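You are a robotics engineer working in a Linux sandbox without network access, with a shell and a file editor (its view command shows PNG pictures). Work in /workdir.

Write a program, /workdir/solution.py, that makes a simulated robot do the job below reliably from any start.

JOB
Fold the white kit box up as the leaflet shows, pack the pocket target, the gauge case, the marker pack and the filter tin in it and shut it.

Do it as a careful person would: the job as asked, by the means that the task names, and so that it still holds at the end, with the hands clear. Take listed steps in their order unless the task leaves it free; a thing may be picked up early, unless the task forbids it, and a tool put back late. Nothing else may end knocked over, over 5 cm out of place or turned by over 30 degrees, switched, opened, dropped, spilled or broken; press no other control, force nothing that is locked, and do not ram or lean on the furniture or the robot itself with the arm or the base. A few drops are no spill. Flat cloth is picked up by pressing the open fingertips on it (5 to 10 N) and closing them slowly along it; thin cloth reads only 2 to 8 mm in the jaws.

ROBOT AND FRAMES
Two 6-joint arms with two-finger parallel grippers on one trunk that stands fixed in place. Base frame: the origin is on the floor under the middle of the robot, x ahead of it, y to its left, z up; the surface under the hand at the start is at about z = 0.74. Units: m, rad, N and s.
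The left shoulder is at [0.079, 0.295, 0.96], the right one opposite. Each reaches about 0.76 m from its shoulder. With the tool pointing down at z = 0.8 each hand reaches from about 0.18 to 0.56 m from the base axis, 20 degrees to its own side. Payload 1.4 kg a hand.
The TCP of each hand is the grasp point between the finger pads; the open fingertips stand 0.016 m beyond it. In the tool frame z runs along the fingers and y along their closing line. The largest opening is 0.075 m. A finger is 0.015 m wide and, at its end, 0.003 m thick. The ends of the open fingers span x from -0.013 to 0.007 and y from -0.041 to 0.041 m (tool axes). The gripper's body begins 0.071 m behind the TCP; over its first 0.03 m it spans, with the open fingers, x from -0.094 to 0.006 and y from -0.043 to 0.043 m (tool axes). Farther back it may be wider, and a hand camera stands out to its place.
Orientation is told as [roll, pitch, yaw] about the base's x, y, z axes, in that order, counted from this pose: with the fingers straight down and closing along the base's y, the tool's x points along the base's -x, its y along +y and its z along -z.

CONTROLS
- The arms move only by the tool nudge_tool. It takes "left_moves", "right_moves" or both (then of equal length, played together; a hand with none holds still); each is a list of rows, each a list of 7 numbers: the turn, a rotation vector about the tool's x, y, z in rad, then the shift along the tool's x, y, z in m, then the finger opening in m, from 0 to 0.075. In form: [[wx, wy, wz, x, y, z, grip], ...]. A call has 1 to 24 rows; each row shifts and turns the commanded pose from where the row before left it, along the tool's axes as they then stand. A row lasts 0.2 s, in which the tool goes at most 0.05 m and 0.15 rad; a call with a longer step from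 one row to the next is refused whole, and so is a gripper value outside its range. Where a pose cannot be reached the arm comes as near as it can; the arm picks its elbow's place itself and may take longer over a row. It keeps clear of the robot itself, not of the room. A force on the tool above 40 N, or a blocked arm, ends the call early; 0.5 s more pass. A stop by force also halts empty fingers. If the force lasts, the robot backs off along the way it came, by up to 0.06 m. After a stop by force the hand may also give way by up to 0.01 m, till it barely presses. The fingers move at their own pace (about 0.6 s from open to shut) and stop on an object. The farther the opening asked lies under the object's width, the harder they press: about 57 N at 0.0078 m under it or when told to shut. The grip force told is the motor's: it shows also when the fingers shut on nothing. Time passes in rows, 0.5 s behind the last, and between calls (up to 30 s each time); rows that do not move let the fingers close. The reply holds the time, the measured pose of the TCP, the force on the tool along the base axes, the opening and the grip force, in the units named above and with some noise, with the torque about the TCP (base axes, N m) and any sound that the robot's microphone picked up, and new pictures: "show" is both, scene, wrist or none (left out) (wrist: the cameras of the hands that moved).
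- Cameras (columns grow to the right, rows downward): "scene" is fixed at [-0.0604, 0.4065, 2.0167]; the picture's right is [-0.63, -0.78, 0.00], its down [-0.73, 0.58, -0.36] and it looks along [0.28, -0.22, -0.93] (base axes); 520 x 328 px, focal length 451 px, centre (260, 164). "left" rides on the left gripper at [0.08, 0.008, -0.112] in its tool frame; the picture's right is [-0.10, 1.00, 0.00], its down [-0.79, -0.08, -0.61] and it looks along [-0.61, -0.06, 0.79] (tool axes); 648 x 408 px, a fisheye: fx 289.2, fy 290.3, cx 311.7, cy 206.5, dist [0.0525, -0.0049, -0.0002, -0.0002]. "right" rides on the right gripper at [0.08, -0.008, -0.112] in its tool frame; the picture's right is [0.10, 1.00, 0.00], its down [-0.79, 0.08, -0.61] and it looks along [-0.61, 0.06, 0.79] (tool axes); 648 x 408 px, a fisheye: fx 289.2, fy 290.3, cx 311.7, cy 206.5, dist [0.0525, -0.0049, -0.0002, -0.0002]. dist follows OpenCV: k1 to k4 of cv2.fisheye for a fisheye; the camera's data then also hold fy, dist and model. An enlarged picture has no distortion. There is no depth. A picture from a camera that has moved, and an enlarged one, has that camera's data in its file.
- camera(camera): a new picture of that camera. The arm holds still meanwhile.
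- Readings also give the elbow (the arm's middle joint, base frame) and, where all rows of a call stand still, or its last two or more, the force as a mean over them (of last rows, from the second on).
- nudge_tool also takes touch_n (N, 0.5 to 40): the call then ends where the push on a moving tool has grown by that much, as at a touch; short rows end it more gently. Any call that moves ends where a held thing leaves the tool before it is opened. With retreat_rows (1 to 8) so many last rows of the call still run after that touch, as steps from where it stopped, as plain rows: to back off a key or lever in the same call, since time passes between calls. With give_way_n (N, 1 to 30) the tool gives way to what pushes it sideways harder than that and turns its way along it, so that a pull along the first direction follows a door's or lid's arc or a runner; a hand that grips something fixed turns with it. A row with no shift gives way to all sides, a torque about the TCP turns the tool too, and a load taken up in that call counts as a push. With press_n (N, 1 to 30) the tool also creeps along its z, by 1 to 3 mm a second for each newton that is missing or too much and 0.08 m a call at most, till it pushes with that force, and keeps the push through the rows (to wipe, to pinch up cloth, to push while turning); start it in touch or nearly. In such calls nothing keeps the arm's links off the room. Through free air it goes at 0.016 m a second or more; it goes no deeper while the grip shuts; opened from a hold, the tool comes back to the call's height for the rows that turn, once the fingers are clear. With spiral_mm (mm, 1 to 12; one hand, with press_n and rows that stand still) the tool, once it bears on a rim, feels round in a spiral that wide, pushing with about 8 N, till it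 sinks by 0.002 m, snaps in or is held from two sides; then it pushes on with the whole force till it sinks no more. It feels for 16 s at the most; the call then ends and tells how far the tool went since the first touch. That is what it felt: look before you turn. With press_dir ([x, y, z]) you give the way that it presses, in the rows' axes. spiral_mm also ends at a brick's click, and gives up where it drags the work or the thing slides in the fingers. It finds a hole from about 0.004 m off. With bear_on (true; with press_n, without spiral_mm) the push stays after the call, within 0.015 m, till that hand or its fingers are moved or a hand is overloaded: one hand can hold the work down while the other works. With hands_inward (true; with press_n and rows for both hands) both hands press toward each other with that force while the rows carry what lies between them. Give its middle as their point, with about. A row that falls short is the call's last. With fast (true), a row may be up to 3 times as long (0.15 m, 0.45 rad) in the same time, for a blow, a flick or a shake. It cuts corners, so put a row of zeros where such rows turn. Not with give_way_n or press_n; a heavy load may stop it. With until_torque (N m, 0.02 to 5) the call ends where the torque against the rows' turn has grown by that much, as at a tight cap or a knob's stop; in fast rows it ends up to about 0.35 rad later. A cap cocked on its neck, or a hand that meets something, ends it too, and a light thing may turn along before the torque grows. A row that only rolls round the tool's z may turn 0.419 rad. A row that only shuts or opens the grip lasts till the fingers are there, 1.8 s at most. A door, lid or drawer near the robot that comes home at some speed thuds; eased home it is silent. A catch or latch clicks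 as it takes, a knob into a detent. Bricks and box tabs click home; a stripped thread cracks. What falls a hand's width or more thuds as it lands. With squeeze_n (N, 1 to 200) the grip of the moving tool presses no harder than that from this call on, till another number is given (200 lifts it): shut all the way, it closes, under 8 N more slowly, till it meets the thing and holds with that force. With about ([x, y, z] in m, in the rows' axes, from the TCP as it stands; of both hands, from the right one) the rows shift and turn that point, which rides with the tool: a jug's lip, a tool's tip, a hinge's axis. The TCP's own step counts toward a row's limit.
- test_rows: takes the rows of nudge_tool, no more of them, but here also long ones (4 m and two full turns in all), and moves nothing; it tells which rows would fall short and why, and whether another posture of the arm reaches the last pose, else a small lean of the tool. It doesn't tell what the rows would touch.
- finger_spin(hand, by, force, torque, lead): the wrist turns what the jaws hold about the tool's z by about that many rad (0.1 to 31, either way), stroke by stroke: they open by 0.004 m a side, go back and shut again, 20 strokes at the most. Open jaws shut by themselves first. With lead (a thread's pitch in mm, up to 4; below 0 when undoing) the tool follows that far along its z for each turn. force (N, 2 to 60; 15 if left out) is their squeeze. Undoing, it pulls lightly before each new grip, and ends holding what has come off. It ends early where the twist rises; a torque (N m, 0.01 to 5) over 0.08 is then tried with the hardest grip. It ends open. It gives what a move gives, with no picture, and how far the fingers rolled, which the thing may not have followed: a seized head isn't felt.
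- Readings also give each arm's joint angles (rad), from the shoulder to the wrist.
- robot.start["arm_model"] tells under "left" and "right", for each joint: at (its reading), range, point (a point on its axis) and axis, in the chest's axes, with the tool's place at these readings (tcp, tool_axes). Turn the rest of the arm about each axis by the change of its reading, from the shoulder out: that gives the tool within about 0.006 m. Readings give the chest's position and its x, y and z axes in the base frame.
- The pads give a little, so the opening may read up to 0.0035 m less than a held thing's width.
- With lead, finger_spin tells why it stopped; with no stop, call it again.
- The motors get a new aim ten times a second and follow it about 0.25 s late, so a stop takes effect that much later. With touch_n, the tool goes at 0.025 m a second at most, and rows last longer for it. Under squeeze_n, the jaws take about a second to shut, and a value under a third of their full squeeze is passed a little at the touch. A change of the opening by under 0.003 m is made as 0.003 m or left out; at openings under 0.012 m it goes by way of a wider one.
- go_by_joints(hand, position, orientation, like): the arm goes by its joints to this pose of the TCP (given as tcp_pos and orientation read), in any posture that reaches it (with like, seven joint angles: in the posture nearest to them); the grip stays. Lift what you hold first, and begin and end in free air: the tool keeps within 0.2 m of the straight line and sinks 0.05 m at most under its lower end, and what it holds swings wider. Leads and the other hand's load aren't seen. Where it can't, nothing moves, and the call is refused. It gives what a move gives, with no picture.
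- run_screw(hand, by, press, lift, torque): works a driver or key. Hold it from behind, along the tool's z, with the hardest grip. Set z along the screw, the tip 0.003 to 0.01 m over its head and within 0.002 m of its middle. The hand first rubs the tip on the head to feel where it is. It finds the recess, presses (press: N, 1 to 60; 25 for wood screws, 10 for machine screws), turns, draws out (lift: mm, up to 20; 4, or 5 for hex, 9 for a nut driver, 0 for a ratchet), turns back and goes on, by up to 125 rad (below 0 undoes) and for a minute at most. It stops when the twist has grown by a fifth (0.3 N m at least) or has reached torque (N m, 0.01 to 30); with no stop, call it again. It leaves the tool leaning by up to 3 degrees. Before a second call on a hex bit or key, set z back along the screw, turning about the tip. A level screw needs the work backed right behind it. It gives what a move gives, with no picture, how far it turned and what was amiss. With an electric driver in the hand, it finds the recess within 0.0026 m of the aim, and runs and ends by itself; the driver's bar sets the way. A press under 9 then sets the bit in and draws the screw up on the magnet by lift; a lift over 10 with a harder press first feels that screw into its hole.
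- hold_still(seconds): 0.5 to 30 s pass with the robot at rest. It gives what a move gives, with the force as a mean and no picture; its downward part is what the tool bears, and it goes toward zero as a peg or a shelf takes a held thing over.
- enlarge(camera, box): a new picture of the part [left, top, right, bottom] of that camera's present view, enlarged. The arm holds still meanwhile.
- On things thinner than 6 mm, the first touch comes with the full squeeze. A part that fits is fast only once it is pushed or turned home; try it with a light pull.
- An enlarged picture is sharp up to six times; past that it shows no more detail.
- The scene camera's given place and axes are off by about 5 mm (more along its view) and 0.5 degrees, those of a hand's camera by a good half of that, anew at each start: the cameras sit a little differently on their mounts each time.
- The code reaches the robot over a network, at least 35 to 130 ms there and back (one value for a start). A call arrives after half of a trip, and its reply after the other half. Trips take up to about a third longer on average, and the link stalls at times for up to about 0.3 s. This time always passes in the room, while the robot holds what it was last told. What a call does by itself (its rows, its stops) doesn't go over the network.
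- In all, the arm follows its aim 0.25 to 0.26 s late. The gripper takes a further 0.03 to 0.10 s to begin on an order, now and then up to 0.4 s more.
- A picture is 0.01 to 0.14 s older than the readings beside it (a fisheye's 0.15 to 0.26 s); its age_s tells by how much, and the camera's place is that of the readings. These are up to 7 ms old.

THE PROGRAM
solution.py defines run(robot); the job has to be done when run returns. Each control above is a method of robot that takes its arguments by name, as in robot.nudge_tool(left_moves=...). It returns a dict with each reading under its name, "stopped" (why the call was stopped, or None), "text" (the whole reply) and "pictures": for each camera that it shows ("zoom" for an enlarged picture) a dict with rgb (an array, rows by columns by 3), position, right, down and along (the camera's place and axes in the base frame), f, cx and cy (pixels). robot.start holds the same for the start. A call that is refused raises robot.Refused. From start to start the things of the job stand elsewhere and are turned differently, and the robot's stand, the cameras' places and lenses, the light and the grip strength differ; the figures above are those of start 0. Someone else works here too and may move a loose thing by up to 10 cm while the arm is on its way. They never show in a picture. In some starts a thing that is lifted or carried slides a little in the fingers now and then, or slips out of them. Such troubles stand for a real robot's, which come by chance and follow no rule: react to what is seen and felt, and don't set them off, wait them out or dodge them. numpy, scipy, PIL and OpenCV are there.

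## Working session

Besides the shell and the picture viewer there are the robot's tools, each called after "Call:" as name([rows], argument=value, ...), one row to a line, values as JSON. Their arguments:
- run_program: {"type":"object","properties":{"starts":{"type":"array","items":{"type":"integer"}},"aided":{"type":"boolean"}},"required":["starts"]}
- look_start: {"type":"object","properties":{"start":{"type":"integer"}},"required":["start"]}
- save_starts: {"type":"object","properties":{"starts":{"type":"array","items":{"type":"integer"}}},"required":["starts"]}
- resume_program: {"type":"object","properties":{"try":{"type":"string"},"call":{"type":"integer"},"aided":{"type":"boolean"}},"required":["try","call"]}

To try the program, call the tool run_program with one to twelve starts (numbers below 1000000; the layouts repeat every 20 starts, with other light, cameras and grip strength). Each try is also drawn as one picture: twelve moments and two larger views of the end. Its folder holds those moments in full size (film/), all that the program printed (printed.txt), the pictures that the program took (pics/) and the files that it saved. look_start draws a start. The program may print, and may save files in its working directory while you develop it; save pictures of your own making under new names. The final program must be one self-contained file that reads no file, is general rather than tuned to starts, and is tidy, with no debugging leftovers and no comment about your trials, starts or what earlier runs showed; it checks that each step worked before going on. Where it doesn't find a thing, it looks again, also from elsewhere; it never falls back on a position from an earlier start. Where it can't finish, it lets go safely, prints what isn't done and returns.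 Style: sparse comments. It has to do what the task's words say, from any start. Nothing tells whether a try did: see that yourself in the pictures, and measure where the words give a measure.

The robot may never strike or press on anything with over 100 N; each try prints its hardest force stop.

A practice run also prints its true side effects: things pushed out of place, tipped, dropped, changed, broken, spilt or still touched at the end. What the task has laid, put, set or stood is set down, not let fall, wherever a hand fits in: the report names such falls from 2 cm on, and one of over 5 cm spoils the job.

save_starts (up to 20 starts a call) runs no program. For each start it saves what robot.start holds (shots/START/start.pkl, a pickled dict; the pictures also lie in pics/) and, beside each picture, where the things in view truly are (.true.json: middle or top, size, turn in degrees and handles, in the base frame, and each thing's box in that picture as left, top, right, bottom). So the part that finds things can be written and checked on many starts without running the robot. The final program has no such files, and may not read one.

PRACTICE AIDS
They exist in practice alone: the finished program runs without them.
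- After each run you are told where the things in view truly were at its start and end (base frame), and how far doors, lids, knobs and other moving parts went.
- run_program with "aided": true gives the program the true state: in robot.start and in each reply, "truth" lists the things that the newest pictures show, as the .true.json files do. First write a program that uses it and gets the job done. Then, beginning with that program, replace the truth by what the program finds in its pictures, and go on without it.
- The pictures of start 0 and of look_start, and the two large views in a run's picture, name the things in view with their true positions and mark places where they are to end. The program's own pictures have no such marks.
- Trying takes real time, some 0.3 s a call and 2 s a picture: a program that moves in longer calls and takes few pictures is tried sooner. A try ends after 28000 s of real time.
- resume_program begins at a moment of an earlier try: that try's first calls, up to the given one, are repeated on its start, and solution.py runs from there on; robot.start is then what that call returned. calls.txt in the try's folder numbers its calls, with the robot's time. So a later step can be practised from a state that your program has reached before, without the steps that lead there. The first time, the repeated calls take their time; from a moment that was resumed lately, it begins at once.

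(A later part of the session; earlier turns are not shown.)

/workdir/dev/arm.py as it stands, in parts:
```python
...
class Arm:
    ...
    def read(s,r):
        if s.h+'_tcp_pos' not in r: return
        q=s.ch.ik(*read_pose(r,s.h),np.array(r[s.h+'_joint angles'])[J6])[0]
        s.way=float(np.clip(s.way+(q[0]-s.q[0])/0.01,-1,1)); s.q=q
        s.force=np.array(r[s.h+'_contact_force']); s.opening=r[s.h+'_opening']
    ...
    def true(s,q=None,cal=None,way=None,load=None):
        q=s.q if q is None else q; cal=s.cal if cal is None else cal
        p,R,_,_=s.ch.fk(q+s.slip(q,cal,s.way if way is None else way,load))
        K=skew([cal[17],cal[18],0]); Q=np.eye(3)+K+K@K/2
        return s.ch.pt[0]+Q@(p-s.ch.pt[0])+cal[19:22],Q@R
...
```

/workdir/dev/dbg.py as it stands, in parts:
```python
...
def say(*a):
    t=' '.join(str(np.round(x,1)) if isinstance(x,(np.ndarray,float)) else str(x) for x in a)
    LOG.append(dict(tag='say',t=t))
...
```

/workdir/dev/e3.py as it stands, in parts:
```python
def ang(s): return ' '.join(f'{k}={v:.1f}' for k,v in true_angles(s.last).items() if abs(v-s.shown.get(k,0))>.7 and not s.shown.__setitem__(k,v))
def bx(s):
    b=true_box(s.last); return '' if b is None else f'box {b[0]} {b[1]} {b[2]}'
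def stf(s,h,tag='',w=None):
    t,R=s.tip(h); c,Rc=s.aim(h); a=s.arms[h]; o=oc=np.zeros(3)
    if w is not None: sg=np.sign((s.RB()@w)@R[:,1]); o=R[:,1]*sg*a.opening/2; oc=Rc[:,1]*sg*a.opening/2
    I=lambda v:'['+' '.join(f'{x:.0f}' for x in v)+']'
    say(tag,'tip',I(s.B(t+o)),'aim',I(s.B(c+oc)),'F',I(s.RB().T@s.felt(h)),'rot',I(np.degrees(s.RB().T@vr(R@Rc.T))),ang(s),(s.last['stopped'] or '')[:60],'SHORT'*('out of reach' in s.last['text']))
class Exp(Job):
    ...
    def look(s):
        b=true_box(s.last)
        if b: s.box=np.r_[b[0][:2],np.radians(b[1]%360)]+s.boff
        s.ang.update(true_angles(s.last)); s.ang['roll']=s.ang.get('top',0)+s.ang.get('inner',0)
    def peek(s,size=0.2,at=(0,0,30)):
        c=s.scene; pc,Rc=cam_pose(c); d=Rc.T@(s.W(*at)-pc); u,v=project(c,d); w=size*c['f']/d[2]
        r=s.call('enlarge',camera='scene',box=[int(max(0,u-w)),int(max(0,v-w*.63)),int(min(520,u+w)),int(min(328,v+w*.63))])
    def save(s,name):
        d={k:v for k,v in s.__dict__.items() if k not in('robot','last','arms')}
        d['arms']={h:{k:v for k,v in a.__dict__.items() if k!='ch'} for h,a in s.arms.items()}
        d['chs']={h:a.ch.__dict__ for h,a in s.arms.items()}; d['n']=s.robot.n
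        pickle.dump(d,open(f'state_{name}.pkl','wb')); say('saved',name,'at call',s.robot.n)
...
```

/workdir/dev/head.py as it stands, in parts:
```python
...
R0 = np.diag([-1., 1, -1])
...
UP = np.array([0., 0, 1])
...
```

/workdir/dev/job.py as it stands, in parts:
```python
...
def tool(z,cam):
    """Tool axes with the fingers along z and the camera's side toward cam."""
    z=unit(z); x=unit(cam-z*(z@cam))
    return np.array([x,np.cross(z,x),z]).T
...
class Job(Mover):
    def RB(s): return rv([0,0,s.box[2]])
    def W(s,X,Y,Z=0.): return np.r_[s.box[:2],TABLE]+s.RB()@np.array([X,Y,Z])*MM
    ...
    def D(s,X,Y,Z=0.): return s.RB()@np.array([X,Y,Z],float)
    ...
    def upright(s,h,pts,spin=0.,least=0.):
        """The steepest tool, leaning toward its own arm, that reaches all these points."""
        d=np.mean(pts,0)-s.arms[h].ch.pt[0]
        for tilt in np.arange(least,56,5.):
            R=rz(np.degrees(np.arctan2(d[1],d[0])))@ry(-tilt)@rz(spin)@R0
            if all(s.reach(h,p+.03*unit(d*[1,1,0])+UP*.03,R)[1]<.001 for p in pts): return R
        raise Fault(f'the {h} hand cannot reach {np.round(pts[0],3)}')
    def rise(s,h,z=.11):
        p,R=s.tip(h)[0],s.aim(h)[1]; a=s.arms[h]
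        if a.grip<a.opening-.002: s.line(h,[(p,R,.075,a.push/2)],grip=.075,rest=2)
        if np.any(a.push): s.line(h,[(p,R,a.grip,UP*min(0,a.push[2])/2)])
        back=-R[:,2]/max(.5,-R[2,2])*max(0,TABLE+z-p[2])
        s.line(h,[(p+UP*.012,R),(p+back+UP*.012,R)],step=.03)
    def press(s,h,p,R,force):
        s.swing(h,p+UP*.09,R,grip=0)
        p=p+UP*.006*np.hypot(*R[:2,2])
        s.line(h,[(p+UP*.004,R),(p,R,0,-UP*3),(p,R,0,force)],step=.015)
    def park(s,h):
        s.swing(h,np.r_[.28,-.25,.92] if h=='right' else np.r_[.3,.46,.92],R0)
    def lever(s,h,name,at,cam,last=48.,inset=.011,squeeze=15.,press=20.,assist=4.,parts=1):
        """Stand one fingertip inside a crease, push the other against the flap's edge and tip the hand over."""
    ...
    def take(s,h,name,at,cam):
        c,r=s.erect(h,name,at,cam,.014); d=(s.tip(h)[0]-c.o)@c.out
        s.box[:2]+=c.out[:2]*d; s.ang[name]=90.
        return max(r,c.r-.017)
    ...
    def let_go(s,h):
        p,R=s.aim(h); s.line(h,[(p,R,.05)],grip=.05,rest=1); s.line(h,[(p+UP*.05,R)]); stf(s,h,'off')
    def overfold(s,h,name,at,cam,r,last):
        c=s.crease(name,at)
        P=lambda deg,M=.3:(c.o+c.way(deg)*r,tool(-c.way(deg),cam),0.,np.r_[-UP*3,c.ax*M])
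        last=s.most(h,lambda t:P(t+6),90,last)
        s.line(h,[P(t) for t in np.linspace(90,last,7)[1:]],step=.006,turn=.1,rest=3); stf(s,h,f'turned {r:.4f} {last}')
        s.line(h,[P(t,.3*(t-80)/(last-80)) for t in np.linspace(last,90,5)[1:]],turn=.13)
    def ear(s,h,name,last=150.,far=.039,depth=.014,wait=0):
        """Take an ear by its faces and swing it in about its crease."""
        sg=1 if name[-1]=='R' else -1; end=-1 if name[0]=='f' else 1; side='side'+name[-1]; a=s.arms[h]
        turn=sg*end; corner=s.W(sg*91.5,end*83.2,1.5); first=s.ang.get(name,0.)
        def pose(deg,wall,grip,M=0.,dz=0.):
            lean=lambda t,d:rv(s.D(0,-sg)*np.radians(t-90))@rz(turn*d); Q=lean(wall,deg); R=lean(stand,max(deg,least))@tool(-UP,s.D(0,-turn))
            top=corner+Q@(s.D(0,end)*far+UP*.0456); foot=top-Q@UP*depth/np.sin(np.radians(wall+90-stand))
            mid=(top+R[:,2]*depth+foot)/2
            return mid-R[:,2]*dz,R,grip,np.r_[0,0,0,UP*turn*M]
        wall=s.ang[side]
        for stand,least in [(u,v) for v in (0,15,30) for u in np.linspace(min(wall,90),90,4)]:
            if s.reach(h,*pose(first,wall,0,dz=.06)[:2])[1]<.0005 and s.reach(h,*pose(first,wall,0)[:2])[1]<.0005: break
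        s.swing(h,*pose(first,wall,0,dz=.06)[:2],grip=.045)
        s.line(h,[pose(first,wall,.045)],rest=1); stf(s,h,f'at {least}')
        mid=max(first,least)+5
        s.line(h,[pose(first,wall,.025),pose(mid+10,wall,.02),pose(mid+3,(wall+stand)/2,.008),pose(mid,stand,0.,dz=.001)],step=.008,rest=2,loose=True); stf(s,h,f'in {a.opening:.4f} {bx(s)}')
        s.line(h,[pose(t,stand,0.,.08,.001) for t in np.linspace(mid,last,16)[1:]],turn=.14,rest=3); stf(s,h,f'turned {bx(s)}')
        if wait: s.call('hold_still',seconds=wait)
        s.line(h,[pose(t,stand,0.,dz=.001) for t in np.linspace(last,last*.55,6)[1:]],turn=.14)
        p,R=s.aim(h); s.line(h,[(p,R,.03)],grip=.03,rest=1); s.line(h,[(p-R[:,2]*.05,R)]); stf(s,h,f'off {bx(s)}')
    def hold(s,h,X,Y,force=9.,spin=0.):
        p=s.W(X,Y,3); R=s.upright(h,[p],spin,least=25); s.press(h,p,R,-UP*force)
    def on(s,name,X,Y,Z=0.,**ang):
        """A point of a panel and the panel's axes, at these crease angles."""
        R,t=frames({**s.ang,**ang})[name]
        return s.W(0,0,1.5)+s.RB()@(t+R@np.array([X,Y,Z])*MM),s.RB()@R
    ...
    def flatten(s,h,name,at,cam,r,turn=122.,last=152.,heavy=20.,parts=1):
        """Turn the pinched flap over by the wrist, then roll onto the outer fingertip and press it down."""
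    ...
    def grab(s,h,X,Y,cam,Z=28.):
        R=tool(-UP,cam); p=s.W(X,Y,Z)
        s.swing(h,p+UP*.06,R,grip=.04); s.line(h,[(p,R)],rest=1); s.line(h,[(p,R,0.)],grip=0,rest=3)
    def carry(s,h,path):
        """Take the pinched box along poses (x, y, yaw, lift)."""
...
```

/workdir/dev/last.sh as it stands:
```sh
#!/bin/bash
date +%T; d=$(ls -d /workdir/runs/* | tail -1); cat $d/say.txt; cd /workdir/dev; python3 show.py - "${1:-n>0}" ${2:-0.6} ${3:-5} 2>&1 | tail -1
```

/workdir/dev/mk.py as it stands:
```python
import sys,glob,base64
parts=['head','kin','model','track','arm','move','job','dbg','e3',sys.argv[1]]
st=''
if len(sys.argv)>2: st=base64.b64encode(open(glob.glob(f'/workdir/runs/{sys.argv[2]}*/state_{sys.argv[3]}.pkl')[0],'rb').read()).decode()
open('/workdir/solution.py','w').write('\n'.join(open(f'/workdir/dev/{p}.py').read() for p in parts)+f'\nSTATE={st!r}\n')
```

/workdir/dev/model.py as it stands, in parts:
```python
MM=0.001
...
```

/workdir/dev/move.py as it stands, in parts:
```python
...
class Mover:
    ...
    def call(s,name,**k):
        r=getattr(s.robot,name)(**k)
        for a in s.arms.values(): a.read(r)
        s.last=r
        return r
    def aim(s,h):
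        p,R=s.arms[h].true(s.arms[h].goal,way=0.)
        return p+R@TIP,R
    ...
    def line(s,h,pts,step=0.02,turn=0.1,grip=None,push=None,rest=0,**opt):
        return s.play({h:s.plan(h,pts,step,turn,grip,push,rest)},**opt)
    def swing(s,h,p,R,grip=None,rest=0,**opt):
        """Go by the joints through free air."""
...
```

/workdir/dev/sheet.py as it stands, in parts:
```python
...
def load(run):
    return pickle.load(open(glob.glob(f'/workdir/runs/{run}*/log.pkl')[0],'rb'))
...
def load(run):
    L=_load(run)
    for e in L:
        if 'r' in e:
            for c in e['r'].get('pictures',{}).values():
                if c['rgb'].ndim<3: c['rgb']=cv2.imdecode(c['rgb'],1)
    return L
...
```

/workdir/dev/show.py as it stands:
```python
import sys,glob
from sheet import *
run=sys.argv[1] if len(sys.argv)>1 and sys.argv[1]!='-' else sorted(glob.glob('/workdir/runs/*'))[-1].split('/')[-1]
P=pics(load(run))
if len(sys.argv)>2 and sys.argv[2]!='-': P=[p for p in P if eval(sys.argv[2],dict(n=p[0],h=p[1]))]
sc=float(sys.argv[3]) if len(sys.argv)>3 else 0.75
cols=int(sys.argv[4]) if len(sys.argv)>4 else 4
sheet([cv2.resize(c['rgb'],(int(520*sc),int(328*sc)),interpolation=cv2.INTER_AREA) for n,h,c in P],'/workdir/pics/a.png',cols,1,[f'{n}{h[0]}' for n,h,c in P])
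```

View /workdir/pics/leaf.png

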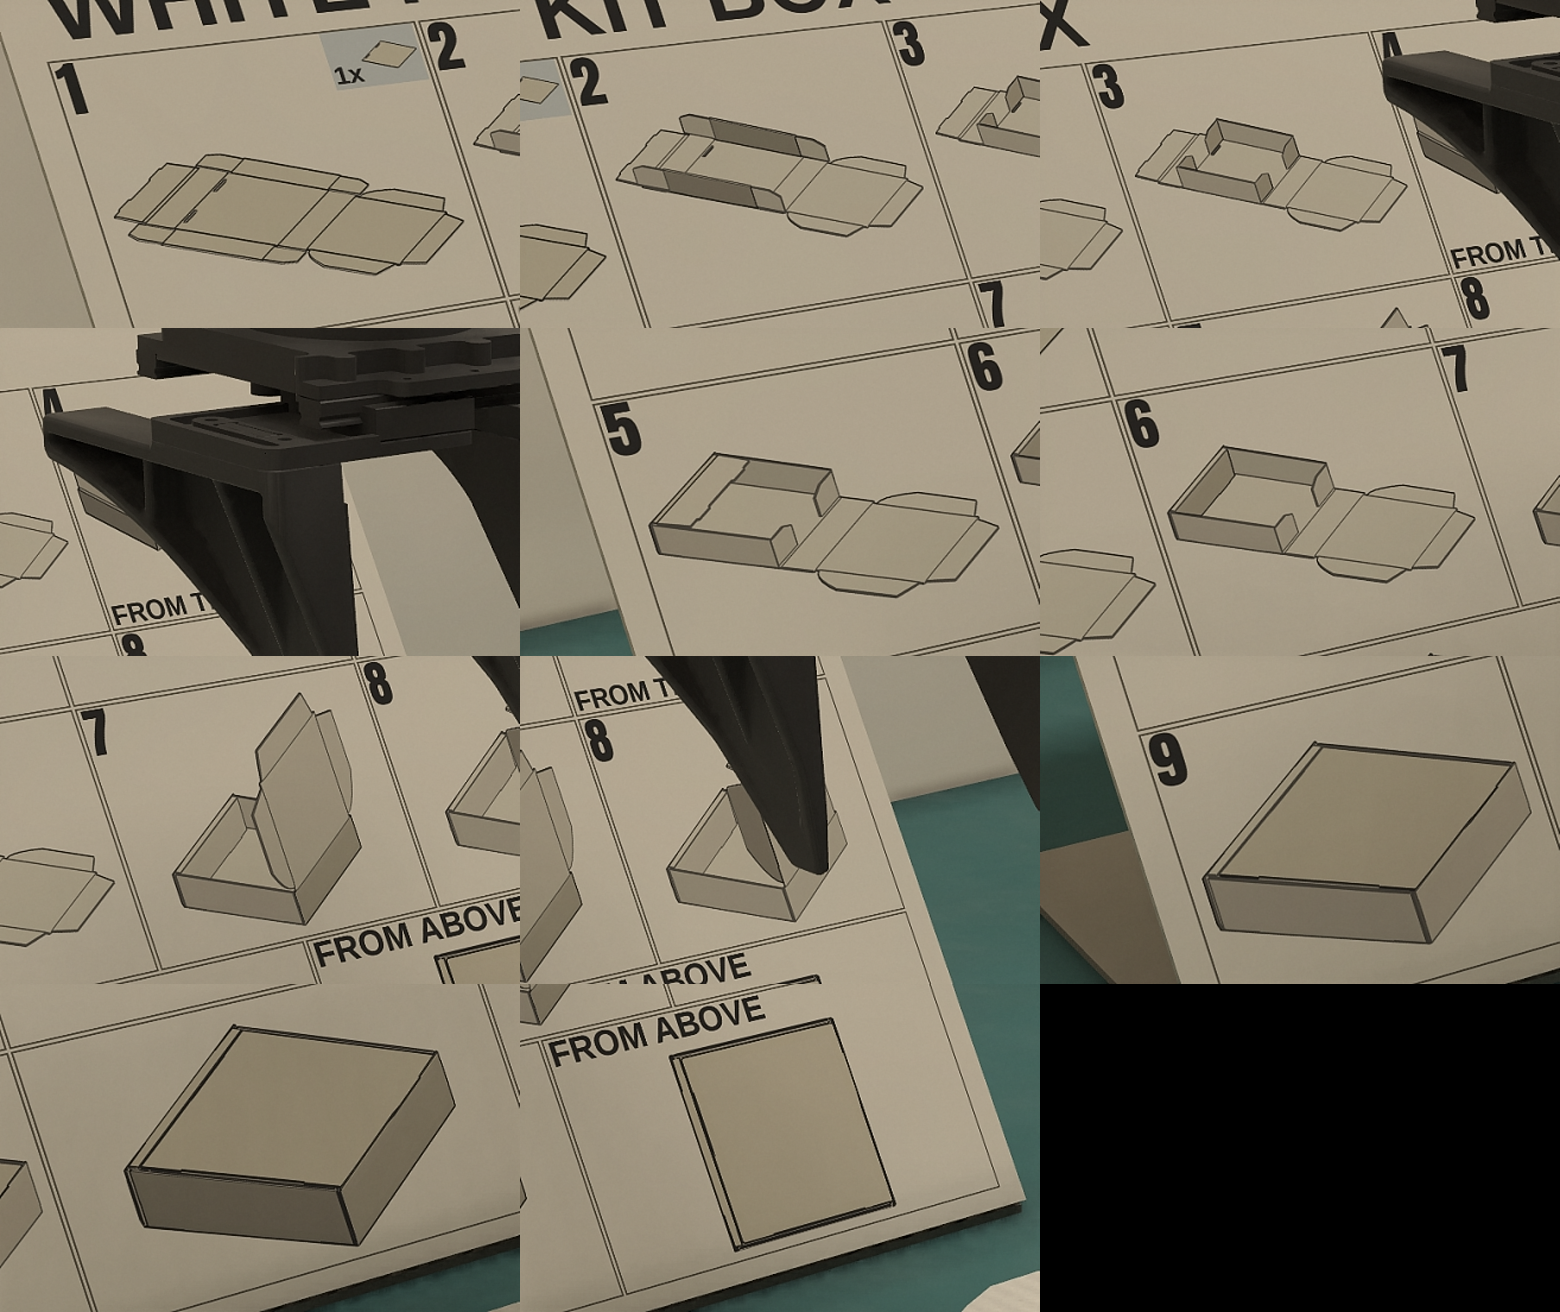

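```bash
cd /workdir/dev; cat > z1.py <<'EOF'
def goods(s):
    return {t['name']:t for t in s.last.get('truth',[]) if t['name'] in ('pocket target','gauge case','marker pack','filter tin')}
def lift_lid(s,h,r,last=75.):
    cam=s.D(-1,0)
    def pose(b,f,M=0.):
        p,R=s.on('flap',0,297.7+r/MM,back=b,lid=0.,flap=f); t=np.radians(b)
        return p,tool(-R[:,1],cam),0.,np.r_[s.D(0,-np.sin(t),np.cos(t))*M/.21,0,0,0]
    for b in np.linspace(0,last,4)[1:]:
        s.line(h,[pose(b,90-30*b/last,.2)] if 0 else [pose(u,90-30*u/last,.2) for u in np.linspace(b-last/3,b,4)[1:]],rest=1); stf(s,h,f'lift {b} {bx(s)}')
    s.call('hold_still',seconds=5)
    s.line(h,[pose(u,65,0.) for u in np.linspace(last,last*.55,4)[1:]],rest=1); stf(s,h,'down')
    p,R=s.aim(h); s.line(h,[(p,R,.04)],grip=.04,rest=1); s.line(h,[(p-R[:,2]*.04,R)]); stf(s,h,'off')
def main(s):
    h='left'; s.call('camera',camera='scene'); s.look(); G=goods(s); say(G)
    g=('flap',(0,335.8),s.D(-1,0))
    s.hold('right',0,30)
    r=s.take(h,*g); s.overfold(h,*g,r,128); s.save('flap')
    lift_lid(s,h,r)
    s.rise('right'); s.swing(h,np.r_[.3,.5,.98],R0); s.park('right'); s.call('camera',camera='scene'); s.look(); say(s.ang,bx(s)); s.save('lifted')
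    h='right'
    for name,(X,Y) in (('pocket target',(-46,33)),('gauge case',(-46,-27)),('marker pack',(46,33)),('filter tin',(46,-27))):
        t=G[name]; p=np.array(t['centre']); p[2]=.744+.004
        R=tool(-UP,np.r_[-1.,0,0]); s.swing(h,p+UP*.07,R,grip=.062); s.line(h,[(p,R)],rest=1); s.line(h,[(p,R,0.)],grip=0,rest=5,squeeze_n=20); a=s.arms[h]
        say(name,a.opening/MM,s.last[h+'_grasp_force'])
        q=s.W(X,Y,7.5); Q=s.RB()@R
        s.line(h,[(p+UP*.075,R),(q+UP*.075,Q),(q+UP*.01,Q),(q,Q)],step=.025,rest=2); stf(s,h,'put')
        s.line(h,[(q,Q,a.opening+.012)],grip=a.opening+.012,rest=2); s.line(h,[(q+UP*.075,Q)],squeeze_n=200)
    s.park(h); s.call('camera',camera='scene'); s.look(); say(goods(s)); s.save('packed'); s.peek(.3,(0,100,0))
EOF
python3 mk.py z1 074 wings; python3 -c "
import json,glob
for f in glob.glob('/workdir/shots/13/pics/*scene*.true.json'):
    for t in json.load(open(f))['things']:
        if 'kit box' not in t['name'] or t['name']=='white kit box': print(t)
"
```

```text
{'name': 'white kit box', 'centre': [0.402, 0.173, 0.741], 'size': [0.183, 0.173, 0.003], 'yaw': 176.0, 'tilt': 0, 'foot_top_z': [0.74, 0.743], 'box': [168, 184, 252, 266]}
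{'name': 'pocket target', 'centre': [0.343, -0.234, 0.752], 'size': [0.044, 0.058, 0.016], 'yaw': -90.0, 'tilt': 0, 'foot_top_z': [0.744, 0.76], 'box': [275, 108, 297, 128]}
{'name': 'gauge case', 'centre': [0.343, -0.31, 0.754], 'size': [0.042, 0.062, 0.02], 'yaw': -90.0, 'tilt': 0, 'foot_top_z': [0.744, 0.764], 'box': [285, 89, 307, 109]}
{'name': 'marker pack', 'centre': [0.447, -0.234, 0.753], 'size': [0.044, 0.044, 0.018], 'yaw': -90.0, 'tilt': 0, 'foot_top_z': [0.744, 0.762], 'box': [251, 97, 266, 115]}
{'name': 'filter tin', 'centre': [0.447, -0.31, 0.753], 'size': [0.045, 0.045, 0.019], 'yaw': -90.0, 'tilt': 0, 'foot_top_z': [0.744, 0.763], 'box': [261, 80, 274, 94]}
{'name': 'kit goods tray', 'centre': [0.395, -0.272, 0.746], 'size': [0.16, 0.22, 0.012], 'yaw': -90.0, 'tilt': 0, 'foot_top_z': [0.74, 0.752], 'box': [241, 73, 316, 136]}
```

Call:
resume_program(try="074_start13", call=306, aided=true)

```text
start 13: the program ran to its end; ended at 639 s after 11 calls; force stops 0; side effects: kit box is still touched; kit box flap is still touched; picture: runs/075_start13/film.png
truly, at the start (base frame, m): white kit box middle [0.402, 0.173, 0.741], turned 176.0 degrees; pocket target middle [0.343, -0.234, 0.752], turned -90.0 degrees; white kit box inside top [0.402, 0.171, 0.743], turned 176.0 degrees; gauge case middle [0.343, -0.31, 0.754], turned -90.0 degrees; marker pack middle [0.447, -0.234, 0.753], turned -90.0 degrees; filter tin middle [0.447, -0.31, 0.753], turned -90.0 degrees; kit goods tray middle [0.395, -0.272, 0.746], turned -90.0 degrees; white kit box lid flap middle [0.377, -0.144, 0.741], turned to 0.0 degrees (shut 90.0, open 0.0); white kit box right back ear middle [0.278, 0.072, 0.741], turned to 0.0 degrees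 (shut 90.0, open 0.0); white kit box right lid wing middle [0.28, -0.038, 0.741], turned to 0.0 degrees (shut 90.0, open 0.0); white kit box right side middle [0.287, 0.182, 0.741], turned to 0.0 degrees (shut 90.0, open 0.0); white kit box back wall middle [0.393, 0.062, 0.741], turned to -0.0 degrees (shut 90.0, open 0.0); white kit box lid middle [0.385, -0.043, 0.741], turned to 0.0 degrees (shut 90.0, open 0.0); white kit box left lid wing middle [0.49, -0.054, 0.741], turned to 0.0 degrees (shut 90.0, open 0.0); white kit box right front ear middle [0.296, 0.294, 0.741], turned to -0.0 degrees (shut 90.0, open 0.0); white kit box left back ear middle [0.509, 0.054, 0.741], turned to 0.0 degrees (shut 90.0, open 0.0)
truly, at the end (base frame, m): white kit box middle [0.368, 0.055, 0.741], turned -1.0 degrees; pocket target middle [0.343, -0.234, 0.752], turned -90.0 degrees; white kit box inside top [0.368, 0.057, 0.743], turned -1.0 degrees; gauge case middle [0.343, -0.31, 0.754], turned -90.0 degrees; marker pack middle [0.447, -0.234, 0.753], turned -90.0 degrees; filter tin middle [0.447, -0.31, 0.753], turned -90.0 degrees; white kit box lid flap middle [0.371, 0.265, 0.913], turned to 60.9 degrees (shut 90.0, open 0.0); white kit box left side middle [0.276, 0.057, 0.766], turned to 88.6 degrees (shut 90.0, open 0.0); white kit box left back ear middle [0.304, 0.145, 0.766], turned to 78.8 degrees (shut 90.0, open 0.0); white kit box back wall middle [0.37, 0.165, 0.75], turned to 20.4 degrees (shut 90.0, open 0.0); white kit box inner wall middle [0.367, -0.024, 0.767], turned to 100.4 degrees (shut 90.0, open 0.0); white kit box right back ear middle [0.435, 0.143, 0.766], turned to 78.6 degrees (shut 90.0, open 0.0); white kit box right side middle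 [0.46, 0.054, 0.766], turned to 88.6 degrees (shut 90.0, open 0.0); white kit box lid middle [0.371, 0.231, 0.827], turned to 37.2 degrees (shut 90.0, open 0.0); white kit box front wall middle [0.366, -0.031, 0.766], turned to 89.5 degrees (shut 90.0, open 0.0); white kit box wall top middle [0.366, -0.028, 0.79], turned to 78.6 degrees (shut 90.0, open 0.0)
truly, parts that move: white kit box lid flap turns from 90 (shut) to 0 (open) degrees: 0 at the start, 0 to 127.8 on the way, 60.9 at the end; white kit box right back ear turns from 90 (shut) to 0 (open) degrees: 0 at the start, 0 to 78.6 on the way, 78.6 at the end; white kit box right lid wing turns from 90 (shut) to 0 (open) degrees: 0 at the start, 0 to 168.5 on the way, 97.3 at the end; white kit box right side turns from 90 (shut) to 0 (open) degrees: 0 at the start, 0 to 90.1 on the way, 88.6 at the end; white kit box back wall turns from 90 (shut) to 0 (open) degrees: -0 at the start, -1.5 to 20.4 on the way, 20.4 at the end; white kit box lid turns from 90 (shut) to 0 (open) degrees: 0 at the start, -1.2 to 37.2 on the way, 37.2 at the end; white kit box left lid wing turns from 90 (shut) to 0 (open) degrees: 0 at the start, -0.3 to 170.4 on the way, 93.5 at the end; white kit box right front ear turns from 90 (shut) to 0 (open) degrees: -0 at the start, -0 to 89.6 on the way, 89.6 at the end
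```

```bash
cd /workdir/dev; ./last.sh "n>0" 1 3
```

```text
04:16:06
{'pocket target': {'name': 'pocket target', 'centre': [0.343, -0.234, 0.752], 'size': [0.044, 0.058, 0.016], 'yaw': -90.0, 'tilt': 0, 'foot_top_z': [0.744, 0.76]}, 'gauge case': {'name': 'gauge case', 'centre': [0.343, -0.31, 0.754], 'size': [0.042, 0.062, 0.02], 'yaw': -90.0, 'tilt': 0, 'foot_top_z': [0.744, 0.764]}, 'marker pack': {'name': 'marker pack', 'centre': [0.447, -0.234, 0.753], 'size': [0.044, 0.044, 0.018], 'yaw': -90.0, 'tilt': 0, 'foot_top_z': [0.744, 0.762]}, 'filter tin': {'name': 'filter tin', 'centre': [0.447, -0.31, 0.753], 'size': [0.045, 0.045, 0.019], 'yaw': -90.0, 'tilt': 0, 'foot_top_z': [0.744, 0.763]}}
at 65.0 tip [1 322 10] aim [-0 320 13] F [-0 -1 -2] rot [-0 0 -0]   
in 0.0083 13.3 tip [3 319 16] aim [-0 320 9] F [-1 -1 -10] rot [-2 -0 1] flap=41.8  
up 0.0021 tip [4 299 26] aim [-0 298 26] F [-0 1 -3] rot [1 -1 1] flap=89.8  
turned 0.0241 128.0 tip [3 282 20] aim [-0 283 20] F [-0 1 -3] rot [0 -1 0] flap=127.8  
saved flap at call 315
lift 25.0 box [0.368, 0.055, 0.741] -1.0 0 tip [3 271 111] aim [-0 272 114] F [-0 -0 4] rot [-1 -1 0] flap=76.9 sideL=89.7 back=13.3 lid=13.9  
lift 50.0 box [0.368, 0.055, 0.741] -1.0 0 tip [3 206 178] aim [-0 210 184] F [-0 -0 3] rot [-1 -0 0] flap=60.9 sideL=88.6 bearL=78.8 back=20.4 bearR=78.6 sideR=88.6 lid=37.2  
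^^^^^^^^^^^^^^^^^^^^^^^^^^^^^^^^
  File "solution.py", line 354, in line
    return s.play({h:s.plan(h,pts,step,turn,grip,push,rest)},**opt)
                     ~~~~~~^^^^^^^^^^^^^^^^^^^^^^^^^^^^^^^^
  File "solution.py", line 350, in plan
    if e>0.002: raise Fault(f'the {h} hand cannot reach {np.round(pts[-1][0],3)} ({e:.3f})')
                ^^^^^^^^^^^^^^^^^^^^^^^^^^^^^^^^^^^^^^^^^^^^^^^^^^^^^^^^^^^^^^^^^^^^^^^^^^^^
<run_path>.Fault: the left hand cannot reach [0.371 0.178 0.963] (0.088)
```

```bash
cd /workdir/dev; python3 - <<'EOF'
s=open('job.py').read()
s=s.replace("def ear(s,h,name,last=150.,far=.039,depth=.014,wait=0):","def ear(s,h,name,last=150.,far=.039,depth=.014,wait=0,flip=1):").replace("@tool(-UP,s.D(0,-turn))","@tool(-UP,s.D(0,-turn*flip))")
open('job.py','w').write(s)
s=open('z1.py').read()
s=s.replace("""    s.hold('right',0,30)
""","""    s.hold('right',0,-20)
    s.ear(h,'bearL',wait=8,flip=-1); s.look(); s.ear(h,'bearR',wait=8,flip=-1); s.look(); s.save('ears')
    s.rise('right'); s.hold('right',0,30)
""").replace("last=75.","last=54.").replace("90-30*u/last","90-25*u/last").replace("; say(G)","")
open('z1.py','w').write(s)
EOF
python3 mk.py z1 074 wings
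```

```text
(no output)
```

Call:
resume_program(try="074_start13", call=306, aided=true)

```text
start 13: the program ran to its end; ended at 629 s after 7 calls; force stops 0; side effects: kit box is still touched; kit box left back ear is still touched; picture: runs/076_start13/film.png
truly, at the start (base frame, m): white kit box middle [0.402, 0.173, 0.741], turned 176.0 degrees; pocket target middle [0.343, -0.234, 0.752], turned -90.0 degrees; white kit box inside top [0.402, 0.171, 0.743], turned 176.0 degrees; gauge case middle [0.343, -0.31, 0.754], turned -90.0 degrees; marker pack middle [0.447, -0.234, 0.753], turned -90.0 degrees; filter tin middle [0.447, -0.31, 0.753], turned -90.0 degrees; kit goods tray middle [0.395, -0.272, 0.746], turned -90.0 degrees; white kit box lid flap middle [0.377, -0.144, 0.741], turned to 0.0 degrees (shut 90.0, open 0.0); white kit box right back ear middle [0.278, 0.072, 0.741], turned to 0.0 degrees (shut 90.0, open 0.0); white kit box right lid wing middle [0.28, -0.038, 0.741], turned to 0.0 degrees (shut 90.0, open 0.0); white kit box right side middle [0.287, 0.182, 0.741], turned to 0.0 degrees (shut 90.0, open 0.0); white kit box back wall middle [0.393, 0.062, 0.741], turned to -0.0 degrees (shut 90.0, open 0.0); white kit box lid middle [0.385, -0.043, 0.741], turned to 0.0 degrees (shut 90.0, open 0.0); white kit box left lid wing middle [0.49, -0.054, 0.741], turned to 0.0 degrees (shut 90.0, open 0.0); white kit box right front ear middle [0.296, 0.294, 0.741], turned to -0.0 degrees (shut 90.0, open 0.0); white kit box left back ear middle [0.509, 0.054, 0.741], turned to 0.0 degrees (shut 90.0, open 0.0)
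truly, at the end (base frame, m): white kit box middle [0.373, 0.057, 0.741], turned -5.0 degrees; white kit box inside top [0.373, 0.058, 0.743], turned -5.0 degrees; gauge case middle [0.343, -0.31, 0.754], turned -90.0 degrees; marker pack middle [0.447, -0.234, 0.753], turned -90.0 degrees; filter tin middle [0.447, -0.31, 0.753], turned -90.0 degrees; white kit box left back ear middle [0.315, 0.141, 0.766], turned to 98.8 degrees (shut 90.0, open 0.0); white kit box inner wall middle [0.365, -0.023, 0.767], turned to 100.4 degrees (shut 90.0, open 0.0); white kit box front wall middle [0.365, -0.03, 0.766], turned to 89.5 degrees (shut 90.0, open 0.0); white kit box wall top middle [0.365, -0.027, 0.79], turned to 78.6 degrees (shut 90.0, open 0.0); white kit box back wall middle [0.383, 0.167, 0.741], turned to 0.0 degrees (shut 90.0, open 0.0); white kit box left side middle [0.281, 0.065, 0.766], turned to 89.2 degrees (shut 90.0, open 0.0); white kit box right front ear middle [0.427, -0.032, 0.765], turned to 89.6 degrees (shut 90.0, open 0.0); white kit box right side middle [0.464, 0.048, 0.766], turned to 90.1 degrees (shut 90.0, open 0.0); white kit box right back ear middle [0.446, 0.139, 0.765], turned to 77.6 degrees (shut 90.0, open 0.0); white kit box left lid wing middle [0.308, 0.283, 0.76], turned to 93.5 degrees (shut 90.0, open 0.0); white kit box lid middle [0.393, 0.272, 0.741], turned to -0.0 degrees (shut 90.0, open 0.0)
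truly, parts that move: white kit box lid flap turns from 90 (shut) to 0 (open) degrees: 0 at the start, 0 to 25.9 on the way, 25.9 at the end; white kit box right back ear turns from 90 (shut) to 0 (open) degrees: 0 at the start, 0 to 77.6 on the way, 77.6 at the end; white kit box right lid wing turns from 90 (shut) to 0 (open) degrees: 0 at the start, 0 to 97.3 on the way, 97.3 at the end; white kit box right side turns from 90 (shut) to 0 (open) degrees: 0 at the start, 0 to 90.1 on the way, 90.1 at the end; white kit box back wall turns from 90 (shut) to 0 (open) degrees: -0 at the start, -0 to -0 on the way, 0 at the end; white kit box lid turns from 90 (shut) to 0 (open) degrees: 0 at the start, 0 to 0 on the way, -0 at the end; white kit box left lid wing turns from 90 (shut) to 0 (open) degrees: 0 at the start, 0 to 93.5 on the way, 93.5 at the end; white kit box right front ear turns from 90 (shut) to 0 (open) degrees: -0 at the start, -0 to 89.6 on the way, 89.6 at the end
```

```bash
cd /workdir/dev; ./last.sh "n>0" 1 3
```

```text
04:18:01
at 0 tip [-52 93 31] aim [-53 92 33] F [-0 -0 -1] rot [0 0 0]   
in 0.0021 box [0.368, 0.055, 0.741] -1.0 0 tip [-51 88 31] aim [-53 88 34] F [-0 0 1] rot [-0 -0 0] bearL=83.2  
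^^^^^^^^^^^^^^^^^^^^^^^^^^^^^^^^^^^^^^^^^^^^^^^^^^^^^^^^^^^^^^^^^^^^^^^^^^
  File "solution.py", line 354, in line
    return s.play({h:s.plan(h,pts,step,turn,grip,push,rest)},**opt)
           ~~~~~~^^^^^^^^^^^^^^^^^^^^^^^^^^^^^^^^^^^^^^^^^^^^^^^^^^
  File "solution.py", line 339, in play
    else: raise Fault(why)
          ^^^^^^^^^^^^^^^^
<run_path>.Fault: left hand out of reach, approached as far as the arm can: row 8 (row 8: the arm would meet the other arm; short by 0.003 m and 0.07 rad)
```

```bash
cd /workdir/runs; for r in 056 062 064 069 070 072; do echo "== $r"; sed -n '/^def main/,$p' ${r}_start13/solution.py | grep -v '^STATE' ; done; cat 072_start13/say.txt
```

```text
== 056
def main(s):
    s.look(); h='left'; say(s.ang)
    for g,cam,V in ((('sideR',(139,-20)),s.D(0,1),20),(('sideL',(-139,-10)),s.D(0,-1),24)):
        r=s.take(h,*g,cam); s.look()
        if g[0]=='sideL': s.slide(h,(.385,.32,np.pi)); s.look()
        s.flatten(h,*g,cam,r,heavy=V,parts=4); s.look()
    s.save('sides')
    s.hold('right',0,316)
    for name in ('fearL','fearR','bearR','bearL'):
        s.ear('left',name,last=158); s.look()
    s.save('ears')
    s.swing('left',np.r_[.25,.55,.95],R0); s.peek()

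== 062
def main(s):
    h='left'; s.look(); say(s.ang,bx(s))
    for g in (('sideL',(-139,-10)),('sideR',(139,-10))):
        s.crush(h,*g,s.D(1,0)); s.look()
    s.save('sides')
    s.swing('left',np.r_[.25,.55,.95],R0); s.peek()

== 064
def main(s):
    h='left'; s.call('camera',camera='scene'); s.look(); say(s.ang,bx(s))
    s.hold('right',0,316)
    for name in ('fearL','fearR'):
        s.ear('left',name); s.look()
    s.save('ears')
    s.swing(h,np.r_[.25,.62,.95],R0); s.peek(); s.call('camera',camera='scene'); s.look()
    for k in range(3):
        if s.ang['roll']>16: break
        s.lever(h,'roll',(15,-187.1),s.D(1,0),last=48); s.look(); say(s.ang['roll'],ang(s),bx(s))
    s.save('roll')
    s.raise_front(h); s.look(); say(s.ang); s.save('front')
    s.roll_in(h); s.save('clamp'); s.let_go(h); s.look(); say(s.ang)
    s.swing(h,np.r_[.25,.62,.95],R0); s.peek()

== 069
def main(s):
    h='left'; s.look(); a=s.arms[h]; X=55
    s.roll_in(h,X); s.save('clamp')
    for th in (0,10,18,22,25,28,31,34,37):
        t=np.radians(th); R=tool(s.D(np.sin(t),0,-np.cos(t)),s.D(1,0))
        s.line(h,[(s.W(X,-83.2,18),R,.012)],step=.004,rest=2,loose=True); stf(s,h,f'pitch {th} {a.opening:.4f} {s.last[h+"_grasp_force"]} {"click" in s.last["text"]} {a.force} {bx(s)}')
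        if th in(22,37): s.peek()

== 070
def main(s):
    h='left'; s.look(); a=s.arms[h]; X=58
    def pose(th,V,g,Z=17):
        t=np.radians(th); R=tool(s.D(np.sin(t),0,-np.cos(t)),s.D(1,0)); F=-UP*V
        return s.W(X,-83.2,Z),R,g,np.r_[F,np.cross(s.D(-.13,0),F)]
    s.line(h,[pose(0,0,.012),pose(21,0,.012)],step=.004,rest=2,loose=True)
    for V,g in ((5,.012),(10,.012),(15,.012),(20,.012),(25,.012),(29,.012),(29,.009)):
        s.line(h,[pose(22,V,g)],step=.004,rest=2,loose=True); stf(s,h,f'V {V} {a.opening:.4f} {s.last[h+"_grasp_force"]} {"click" in s.last["text"]} {a.force} {bx(s)}')
    s.save('press')
    s.line(h,[pose(22,0,.012),pose(10,0,.03),pose(0,0,.04),pose(0,0,.04,80)]); stf(s,h,'off')
    s.swing(h,np.r_[.25,.62,.95],R0); s.peek()

== 072
def main(s):
    h='left'; s.look(); X=58
    def pose(th,V,g,Z=17):
        t=np.radians(th); R=tool(s.D(np.sin(t),0,-np.cos(t)),s.D(1,0)); F=-UP*V
        return s.W(X,-83.2,Z),R,g,np.r_[F,np.cross(s.D(-.13,0),F)]
    s.line(h,[pose(22,0,.012),pose(10,0,.03),pose(0,0,.04),pose(0,0,.04,80)]); s.rise('right'); s.park('right')
    carry(s,h,(.39,.33,np.pi),0,-83,s.D(1,0))
    s.hold('right',0,316)
    for name in ('bearR','bearL'):
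        s.ear(h,name); s.look()
    s.rise('right'); s.park('right'); s.save('ears')
    for name,at,cam in (('wingR',(126.4,205),(0,1)),('wingL',(-126.4,205),(0,1)),('flap',(0,335.8),(1,0))):
        s.call('camera',camera='scene'); s.look()
        for k in range(3):
            if s.ang.get(name,0)>16: break
            s.lever(h,name,at,s.D(*cam),parts=3); s.look(); say('  ',s.ang[name],bx(s))
    s.save('lev')
    s.swing(h,np.r_[.25,.62,.95],R0); s.peek(.3,(0,100,0))

resync right [-0.6 -1.   1. ] [-0.3 -0.2  0.2]
off tip [1 -80 78] aim [0 -83 80] F [-0 -0 1] rot [1 -0 0] top=79.2 inner=99.8 sideL=90.4  
carried box [0.382, 0.325, 0.742] 180.0 0
at 0 tip [119 113 33] aim [119 111 33] F [-0 -1 -1] rot [0 -0 0]   
in 0.0021 box [0.381, 0.326, 0.742] 180.0 0 tip [89 123 32] aim [88 122 34] F [0 0 2] rot [0 -0 -0] bearR=4.9  
turned box [0.381, 0.326, 0.743] 180.0 0 tip [72 50 32] aim [72 49 34] F [-0 -0 1] rot [-0 -0 -0] bearR=149.6  
off box [0.381, 0.326, 0.742] 180.0 0 tip [55 89 83] aim [53 88 84] F [-0 -0 1] rot [0 -0 -0] bearR=78.5  
at 0 tip [-117 111 30] aim [-118 111 33] F [0 -0 1] rot [-0 -0 -0]   
in 0.0021 box [0.382, 0.326, 0.742] 180.0 0 tip [-90 122 33] aim [-88 122 34] F [0 -0 0] rot [-0 0 0] bearL=5.0  
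turned box [0.382, 0.326, 0.742] 180.0 0 tip [-74 51 33] aim [-72 49 34] F [0 -0 1] rot [1 1 -0] bearL=150.1  
off box [0.382, 0.326, 0.742] 180.0 0 tip [-51 88 83] aim [-53 88 84] F [-0 0 0] rot [-0 -0 -0] bearL=78.7  
saved ears at call 215
~~~~~~~^^^^^^^^^^^^^^^^^^^^^^^^^^^^^
  File "solution.py", line 431, in lever
    s.swing(h,*pose(first,0,0,dz=.07)[:2],grip=pose(first,.006,0)[2])
    ~~~~~~~^^^^^^^^^^^^^^^^^^^^^^^^^^^^^^^^^^^^^^^^^^^^^^^^^^^^^^^^^^
  File "solution.py", line 360, in swing
    if e>0.002: raise Fault(f'the {h} hand cannot reach {np.round(p,3)} ({e:.3f})')
                ^^^^^^^^^^^^^^^^^^^^^^^^^^^^^^^^^^^^^^^^^^^^^^^^^^^^^^^^^^^^^^^^^^^
<run_path>.Fault: the left hand cannot reach [0.279 0.12  0.811] (0.021)
```

```bash
cd /workdir/dev; python3 - <<'EOF'
s=open('z1.py').read()
s=s.replace("s.hold('right',0,-20)","p=s.W(0,-83,51); s.press('right',p,s.upright('right',[p],least=40),-UP*8)")
open('z1.py','w').write(s)
EOF
python3 mk.py z1 074 wings
```

```text
(no output)
```

Call:
resume_program(try="074_start13", call=306, aided=true)

```text
start 13: the program ran to its end; ended at 673 s after 23 calls; force stops 1, the hardest at 40 N; side effects: none; picture: runs/077_start13/film.png
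truly, at the start (base frame, m): white kit box middle [0.402, 0.173, 0.741], turned 176.0 degrees; pocket target middle [0.343, -0.234, 0.752], turned -90.0 degrees; white kit box inside top [0.402, 0.171, 0.743], turned 176.0 degrees; gauge case middle [0.343, -0.31, 0.754], turned -90.0 degrees; marker pack middle [0.447, -0.234, 0.753], turned -90.0 degrees; filter tin middle [0.447, -0.31, 0.753], turned -90.0 degrees; kit goods tray middle [0.395, -0.272, 0.746], turned -90.0 degrees; white kit box lid flap middle [0.377, -0.144, 0.741], turned to 0.0 degrees (shut 90.0, open 0.0); white kit box right back ear middle [0.278, 0.072, 0.741], turned to 0.0 degrees (shut 90.0, open 0.0); white kit box right lid wing middle [0.28, -0.038, 0.741], turned to 0.0 degrees (shut 90.0, open 0.0); white kit box right side middle [0.287, 0.182, 0.741], turned to 0.0 degrees (shut 90.0, open 0.0); white kit box back wall middle [0.393, 0.062, 0.741], turned to -0.0 degrees (shut 90.0, open 0.0); white kit box lid middle [0.385, -0.043, 0.741], turned to 0.0 degrees (shut 90.0, open 0.0); white kit box left lid wing middle [0.49, -0.054, 0.741], turned to 0.0 degrees (shut 90.0, open 0.0); white kit box right front ear middle [0.296, 0.294, 0.741], turned to -0.0 degrees (shut 90.0, open 0.0); white kit box left back ear middle [0.509, 0.054, 0.741], turned to 0.0 degrees (shut 90.0, open 0.0)
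truly, at the end (base frame, m): white kit box middle [0.352, 0.037, 0.742], turned -10.0 degrees; pocket target middle [0.343, -0.234, 0.752], turned -90.0 degrees; white kit box inside top [0.352, 0.039, 0.743], turned -10.0 degrees; gauge case middle [0.343, -0.31, 0.754], turned -90.0 degrees; marker pack middle [0.447, -0.234, 0.753], turned -90.0 degrees; filter tin middle [0.447, -0.31, 0.753], turned -90.0 degrees; white kit box right back ear middle [0.432, 0.112, 0.766], turned to 78.5 degrees (shut 90.0, open 0.0); white kit box left back ear middle [0.304, 0.14, 0.765], turned to 71.0 degrees (shut 90.0, open 0.0); white kit box back wall middle [0.372, 0.146, 0.742], turned to -0.0 degrees (shut 90.0, open 0.0); white kit box right side middle [0.442, 0.021, 0.766], turned to 89.9 degrees (shut 90.0, open 0.0); white kit box left side middle [0.262, 0.054, 0.766], turned to 90.6 degrees (shut 90.0, open 0.0); white kit box wall top middle [0.336, -0.045, 0.79], turned to 78.6 degrees (shut 90.0, open 0.0); white kit box inner wall middle [0.337, -0.041, 0.767], turned to 100.4 degrees (shut 90.0, open 0.0); white kit box front wall middle [0.336, -0.048, 0.766], turned to 89.5 degrees (shut 90.0, open 0.0); white kit box right lid wing middle [0.475, 0.238, 0.76], turned to 97.3 degrees (shut 90.0, open 0.0); white kit box right front ear middle [0.398, -0.056, 0.766], turned to 89.6 degrees (shut 90.0, open 0.0)
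truly, parts that move: white kit box lid flap turns from 90 (shut) to 0 (open) degrees: 0 at the start, 0 to 25.9 on the way, 25.9 at the end; white kit box right back ear turns from 90 (shut) to 0 (open) degrees: 0 at the start, 0 to 145.7 on the way, 78.5 at the end; white kit box right lid wing turns from 90 (shut) to 0 (open) degrees: 0 at the start, 0 to 97.3 on the way, 97.3 at the end; white kit box right side turns from 90 (shut) to 0 (open) degrees: 0 at the start, 0 to 90.1 on the way, 89.9 at the end; white kit box back wall turns from 90 (shut) to 0 (open) degrees: -0 at the start, -1.4 to -0 on the way, -0 at the end; white kit box lid turns from 90 (shut) to 0 (open) degrees: 0 at the start, 0 to 0.1 on the way, 0 at the end; white kit box left lid wing turns from 90 (shut) to 0 (open) degrees: 0 at the start, 0 to 93.5 on the way, 93.5 at the end; white kit box right front ear turns from 90 (shut) to 0 (open) degrees: -0 at the start, -0 to 89.6 on the way, 89.6 at the end
```

```bash
cd /workdir/dev; ./last.sh "n>0" 1 3
```

```text
04:19:46
at 0 tip [-52 93 31] aim [-53 92 33] F [-0 -0 -0] rot [-0 0 0]   
in 0.0021 box [0.368, 0.056, 0.743] -1.0 0 tip [-51 90 32] aim [-53 88 34] F [-0 -0 -0] rot [-0 0 0] bearL=82.9  
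turned box [0.345, 0.04, 0.743] -15.0 0 tip [-72 51 32] aim [-72 49 34] F [0 -0 1] rot [-0 1 -0] bearL=136.8  
off box [0.348, 0.04, 0.742] -14.0 0 tip [-52 90 83] aim [-53 88 84] F [-0 -1 -1] rot [1 0 -0] bearL=71.0  
at 0 tip [52 94 28] aim [53 92 33] F [0 -0 2] rot [0 0 -0]   
in 0.0021 box [0.351, 0.039, 0.744] -13.0 0 tip [54 90 32] aim [53 88 34] F [-0 -0 -2] rot [0 0 -0] bearR=80.7 back=-0.9  
turned box [0.349, 0.037, 0.743] -11.0 1 tip [71 52 32] aim [72 49 34] F [0 -1 -1] rot [1 0 -1] bearR=145.7  
off box [0.352, 0.037, 0.742] -10.0 0 tip [53 91 83] aim [53 88 84] F [-0 -1 1] rot [0 0 -0] bearR=78.5 back=-0.0  
saved ears at call 325
^^^^^^^^^^^^^^^^^^^^^^^^^^
  File "solution.py", line 354, in line
    return s.play({h:s.plan(h,pts,step,turn,grip,push,rest)},**opt)
           ~~~~~~^^^^^^^^^^^^^^^^^^^^^^^^^^^^^^^^^^^^^^^^^^^^^^^^^^
  File "solution.py", line 339, in play
    else: raise Fault(why)
          ^^^^^^^^^^^^^^^^
<run_path>.Fault: stopped in row 5 (right hand): the force on the tool passed its limit at 40 N (the readings are from after the stop) (hand on the other arm); the commanded pose is now the measured one
```

```bash
cd /workdir/dev; cat > z2.py <<'EOF'
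def goods(s):
    return {t['name']:t for t in s.last.get('truth',[]) if t['name'] in ('pocket target','gauge case','marker pack','filter tin')}
def relook(s): s.call('camera',camera='scene'); s.look()
def stand(s,h,name,at,cam):
    for k in range(5):
        relook(s)
        if s.ang.get(name,0)>9: break
        s.lever(h,name,at,cam,parts=2); s.look(); say('  ',s.ang[name],bx(s))
    relook(s)
    return s.take(h,name,at,cam)
def main(s):
    h='left'; s.look(); X=58
    def pose(th,V,g,Z=17):
        t=np.radians(th); R=tool(s.D(np.sin(t),0,-np.cos(t)),s.D(1,0)); F=-UP*V
        return s.W(X,-83.2,Z),R,g,np.r_[F,np.cross(s.D(-.13,0),F)]
    s.line(h,[pose(22,0,.012),pose(10,0,.03),pose(0,0,.04),pose(0,0,.04,80)]); s.rise('right'); s.park('right'); relook(s)
    s.grab(h,91.5,0,s.D(0,1)); s.carry(h,[(*s.box,.01),(.385,.325,np.pi,.01),(.385,.325,np.pi,0)]); s.let_go(h); relook(s)
    s.hold('right',0,316)
    for name in ('bearR','bearL'):
        s.ear(h,name,last=159); s.look()
    s.rise('right'); s.park('right'); s.save('ears'); relook(s)
    s.grab(h,91.5,45,s.D(0,1)); P=np.pi
    c=lambda x,y,yaw,z=.015:(x-.118*-np.sin(yaw),y-.118*np.cos(yaw),yaw,z)
    s.carry(h,[(*s.box,.015),c(.37,.38,P)]+[c(.37-.04*np.sin(t),.38,t) for t in np.linspace(P,0,9)[1:]]+[(.38,.07,0,.015),(.38,.07,0,0)])
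    s.let_go(h); relook(s); say(bx(s)); s.save('turned')
    G=(('wingR',(126.4,230),s.D(0,1)),('wingL',(-126.4,230),s.D(0,1)),('flap',(0,335.8),s.D(-1,0)))
    for g in G[:2]:
        r=stand(s,h,*g); s.flatten(h,*g,r,heavy=10,parts=2); s.look(); say('  ',s.ang[g[0]],bx(s))
    s.save('wings')
    r=stand(s,h,*G[2]); s.overfold(h,*G[2],r,128); s.save('flap'); say(r)
EOF
python3 mk.py z2 070 press
```

```text
(no output)
```

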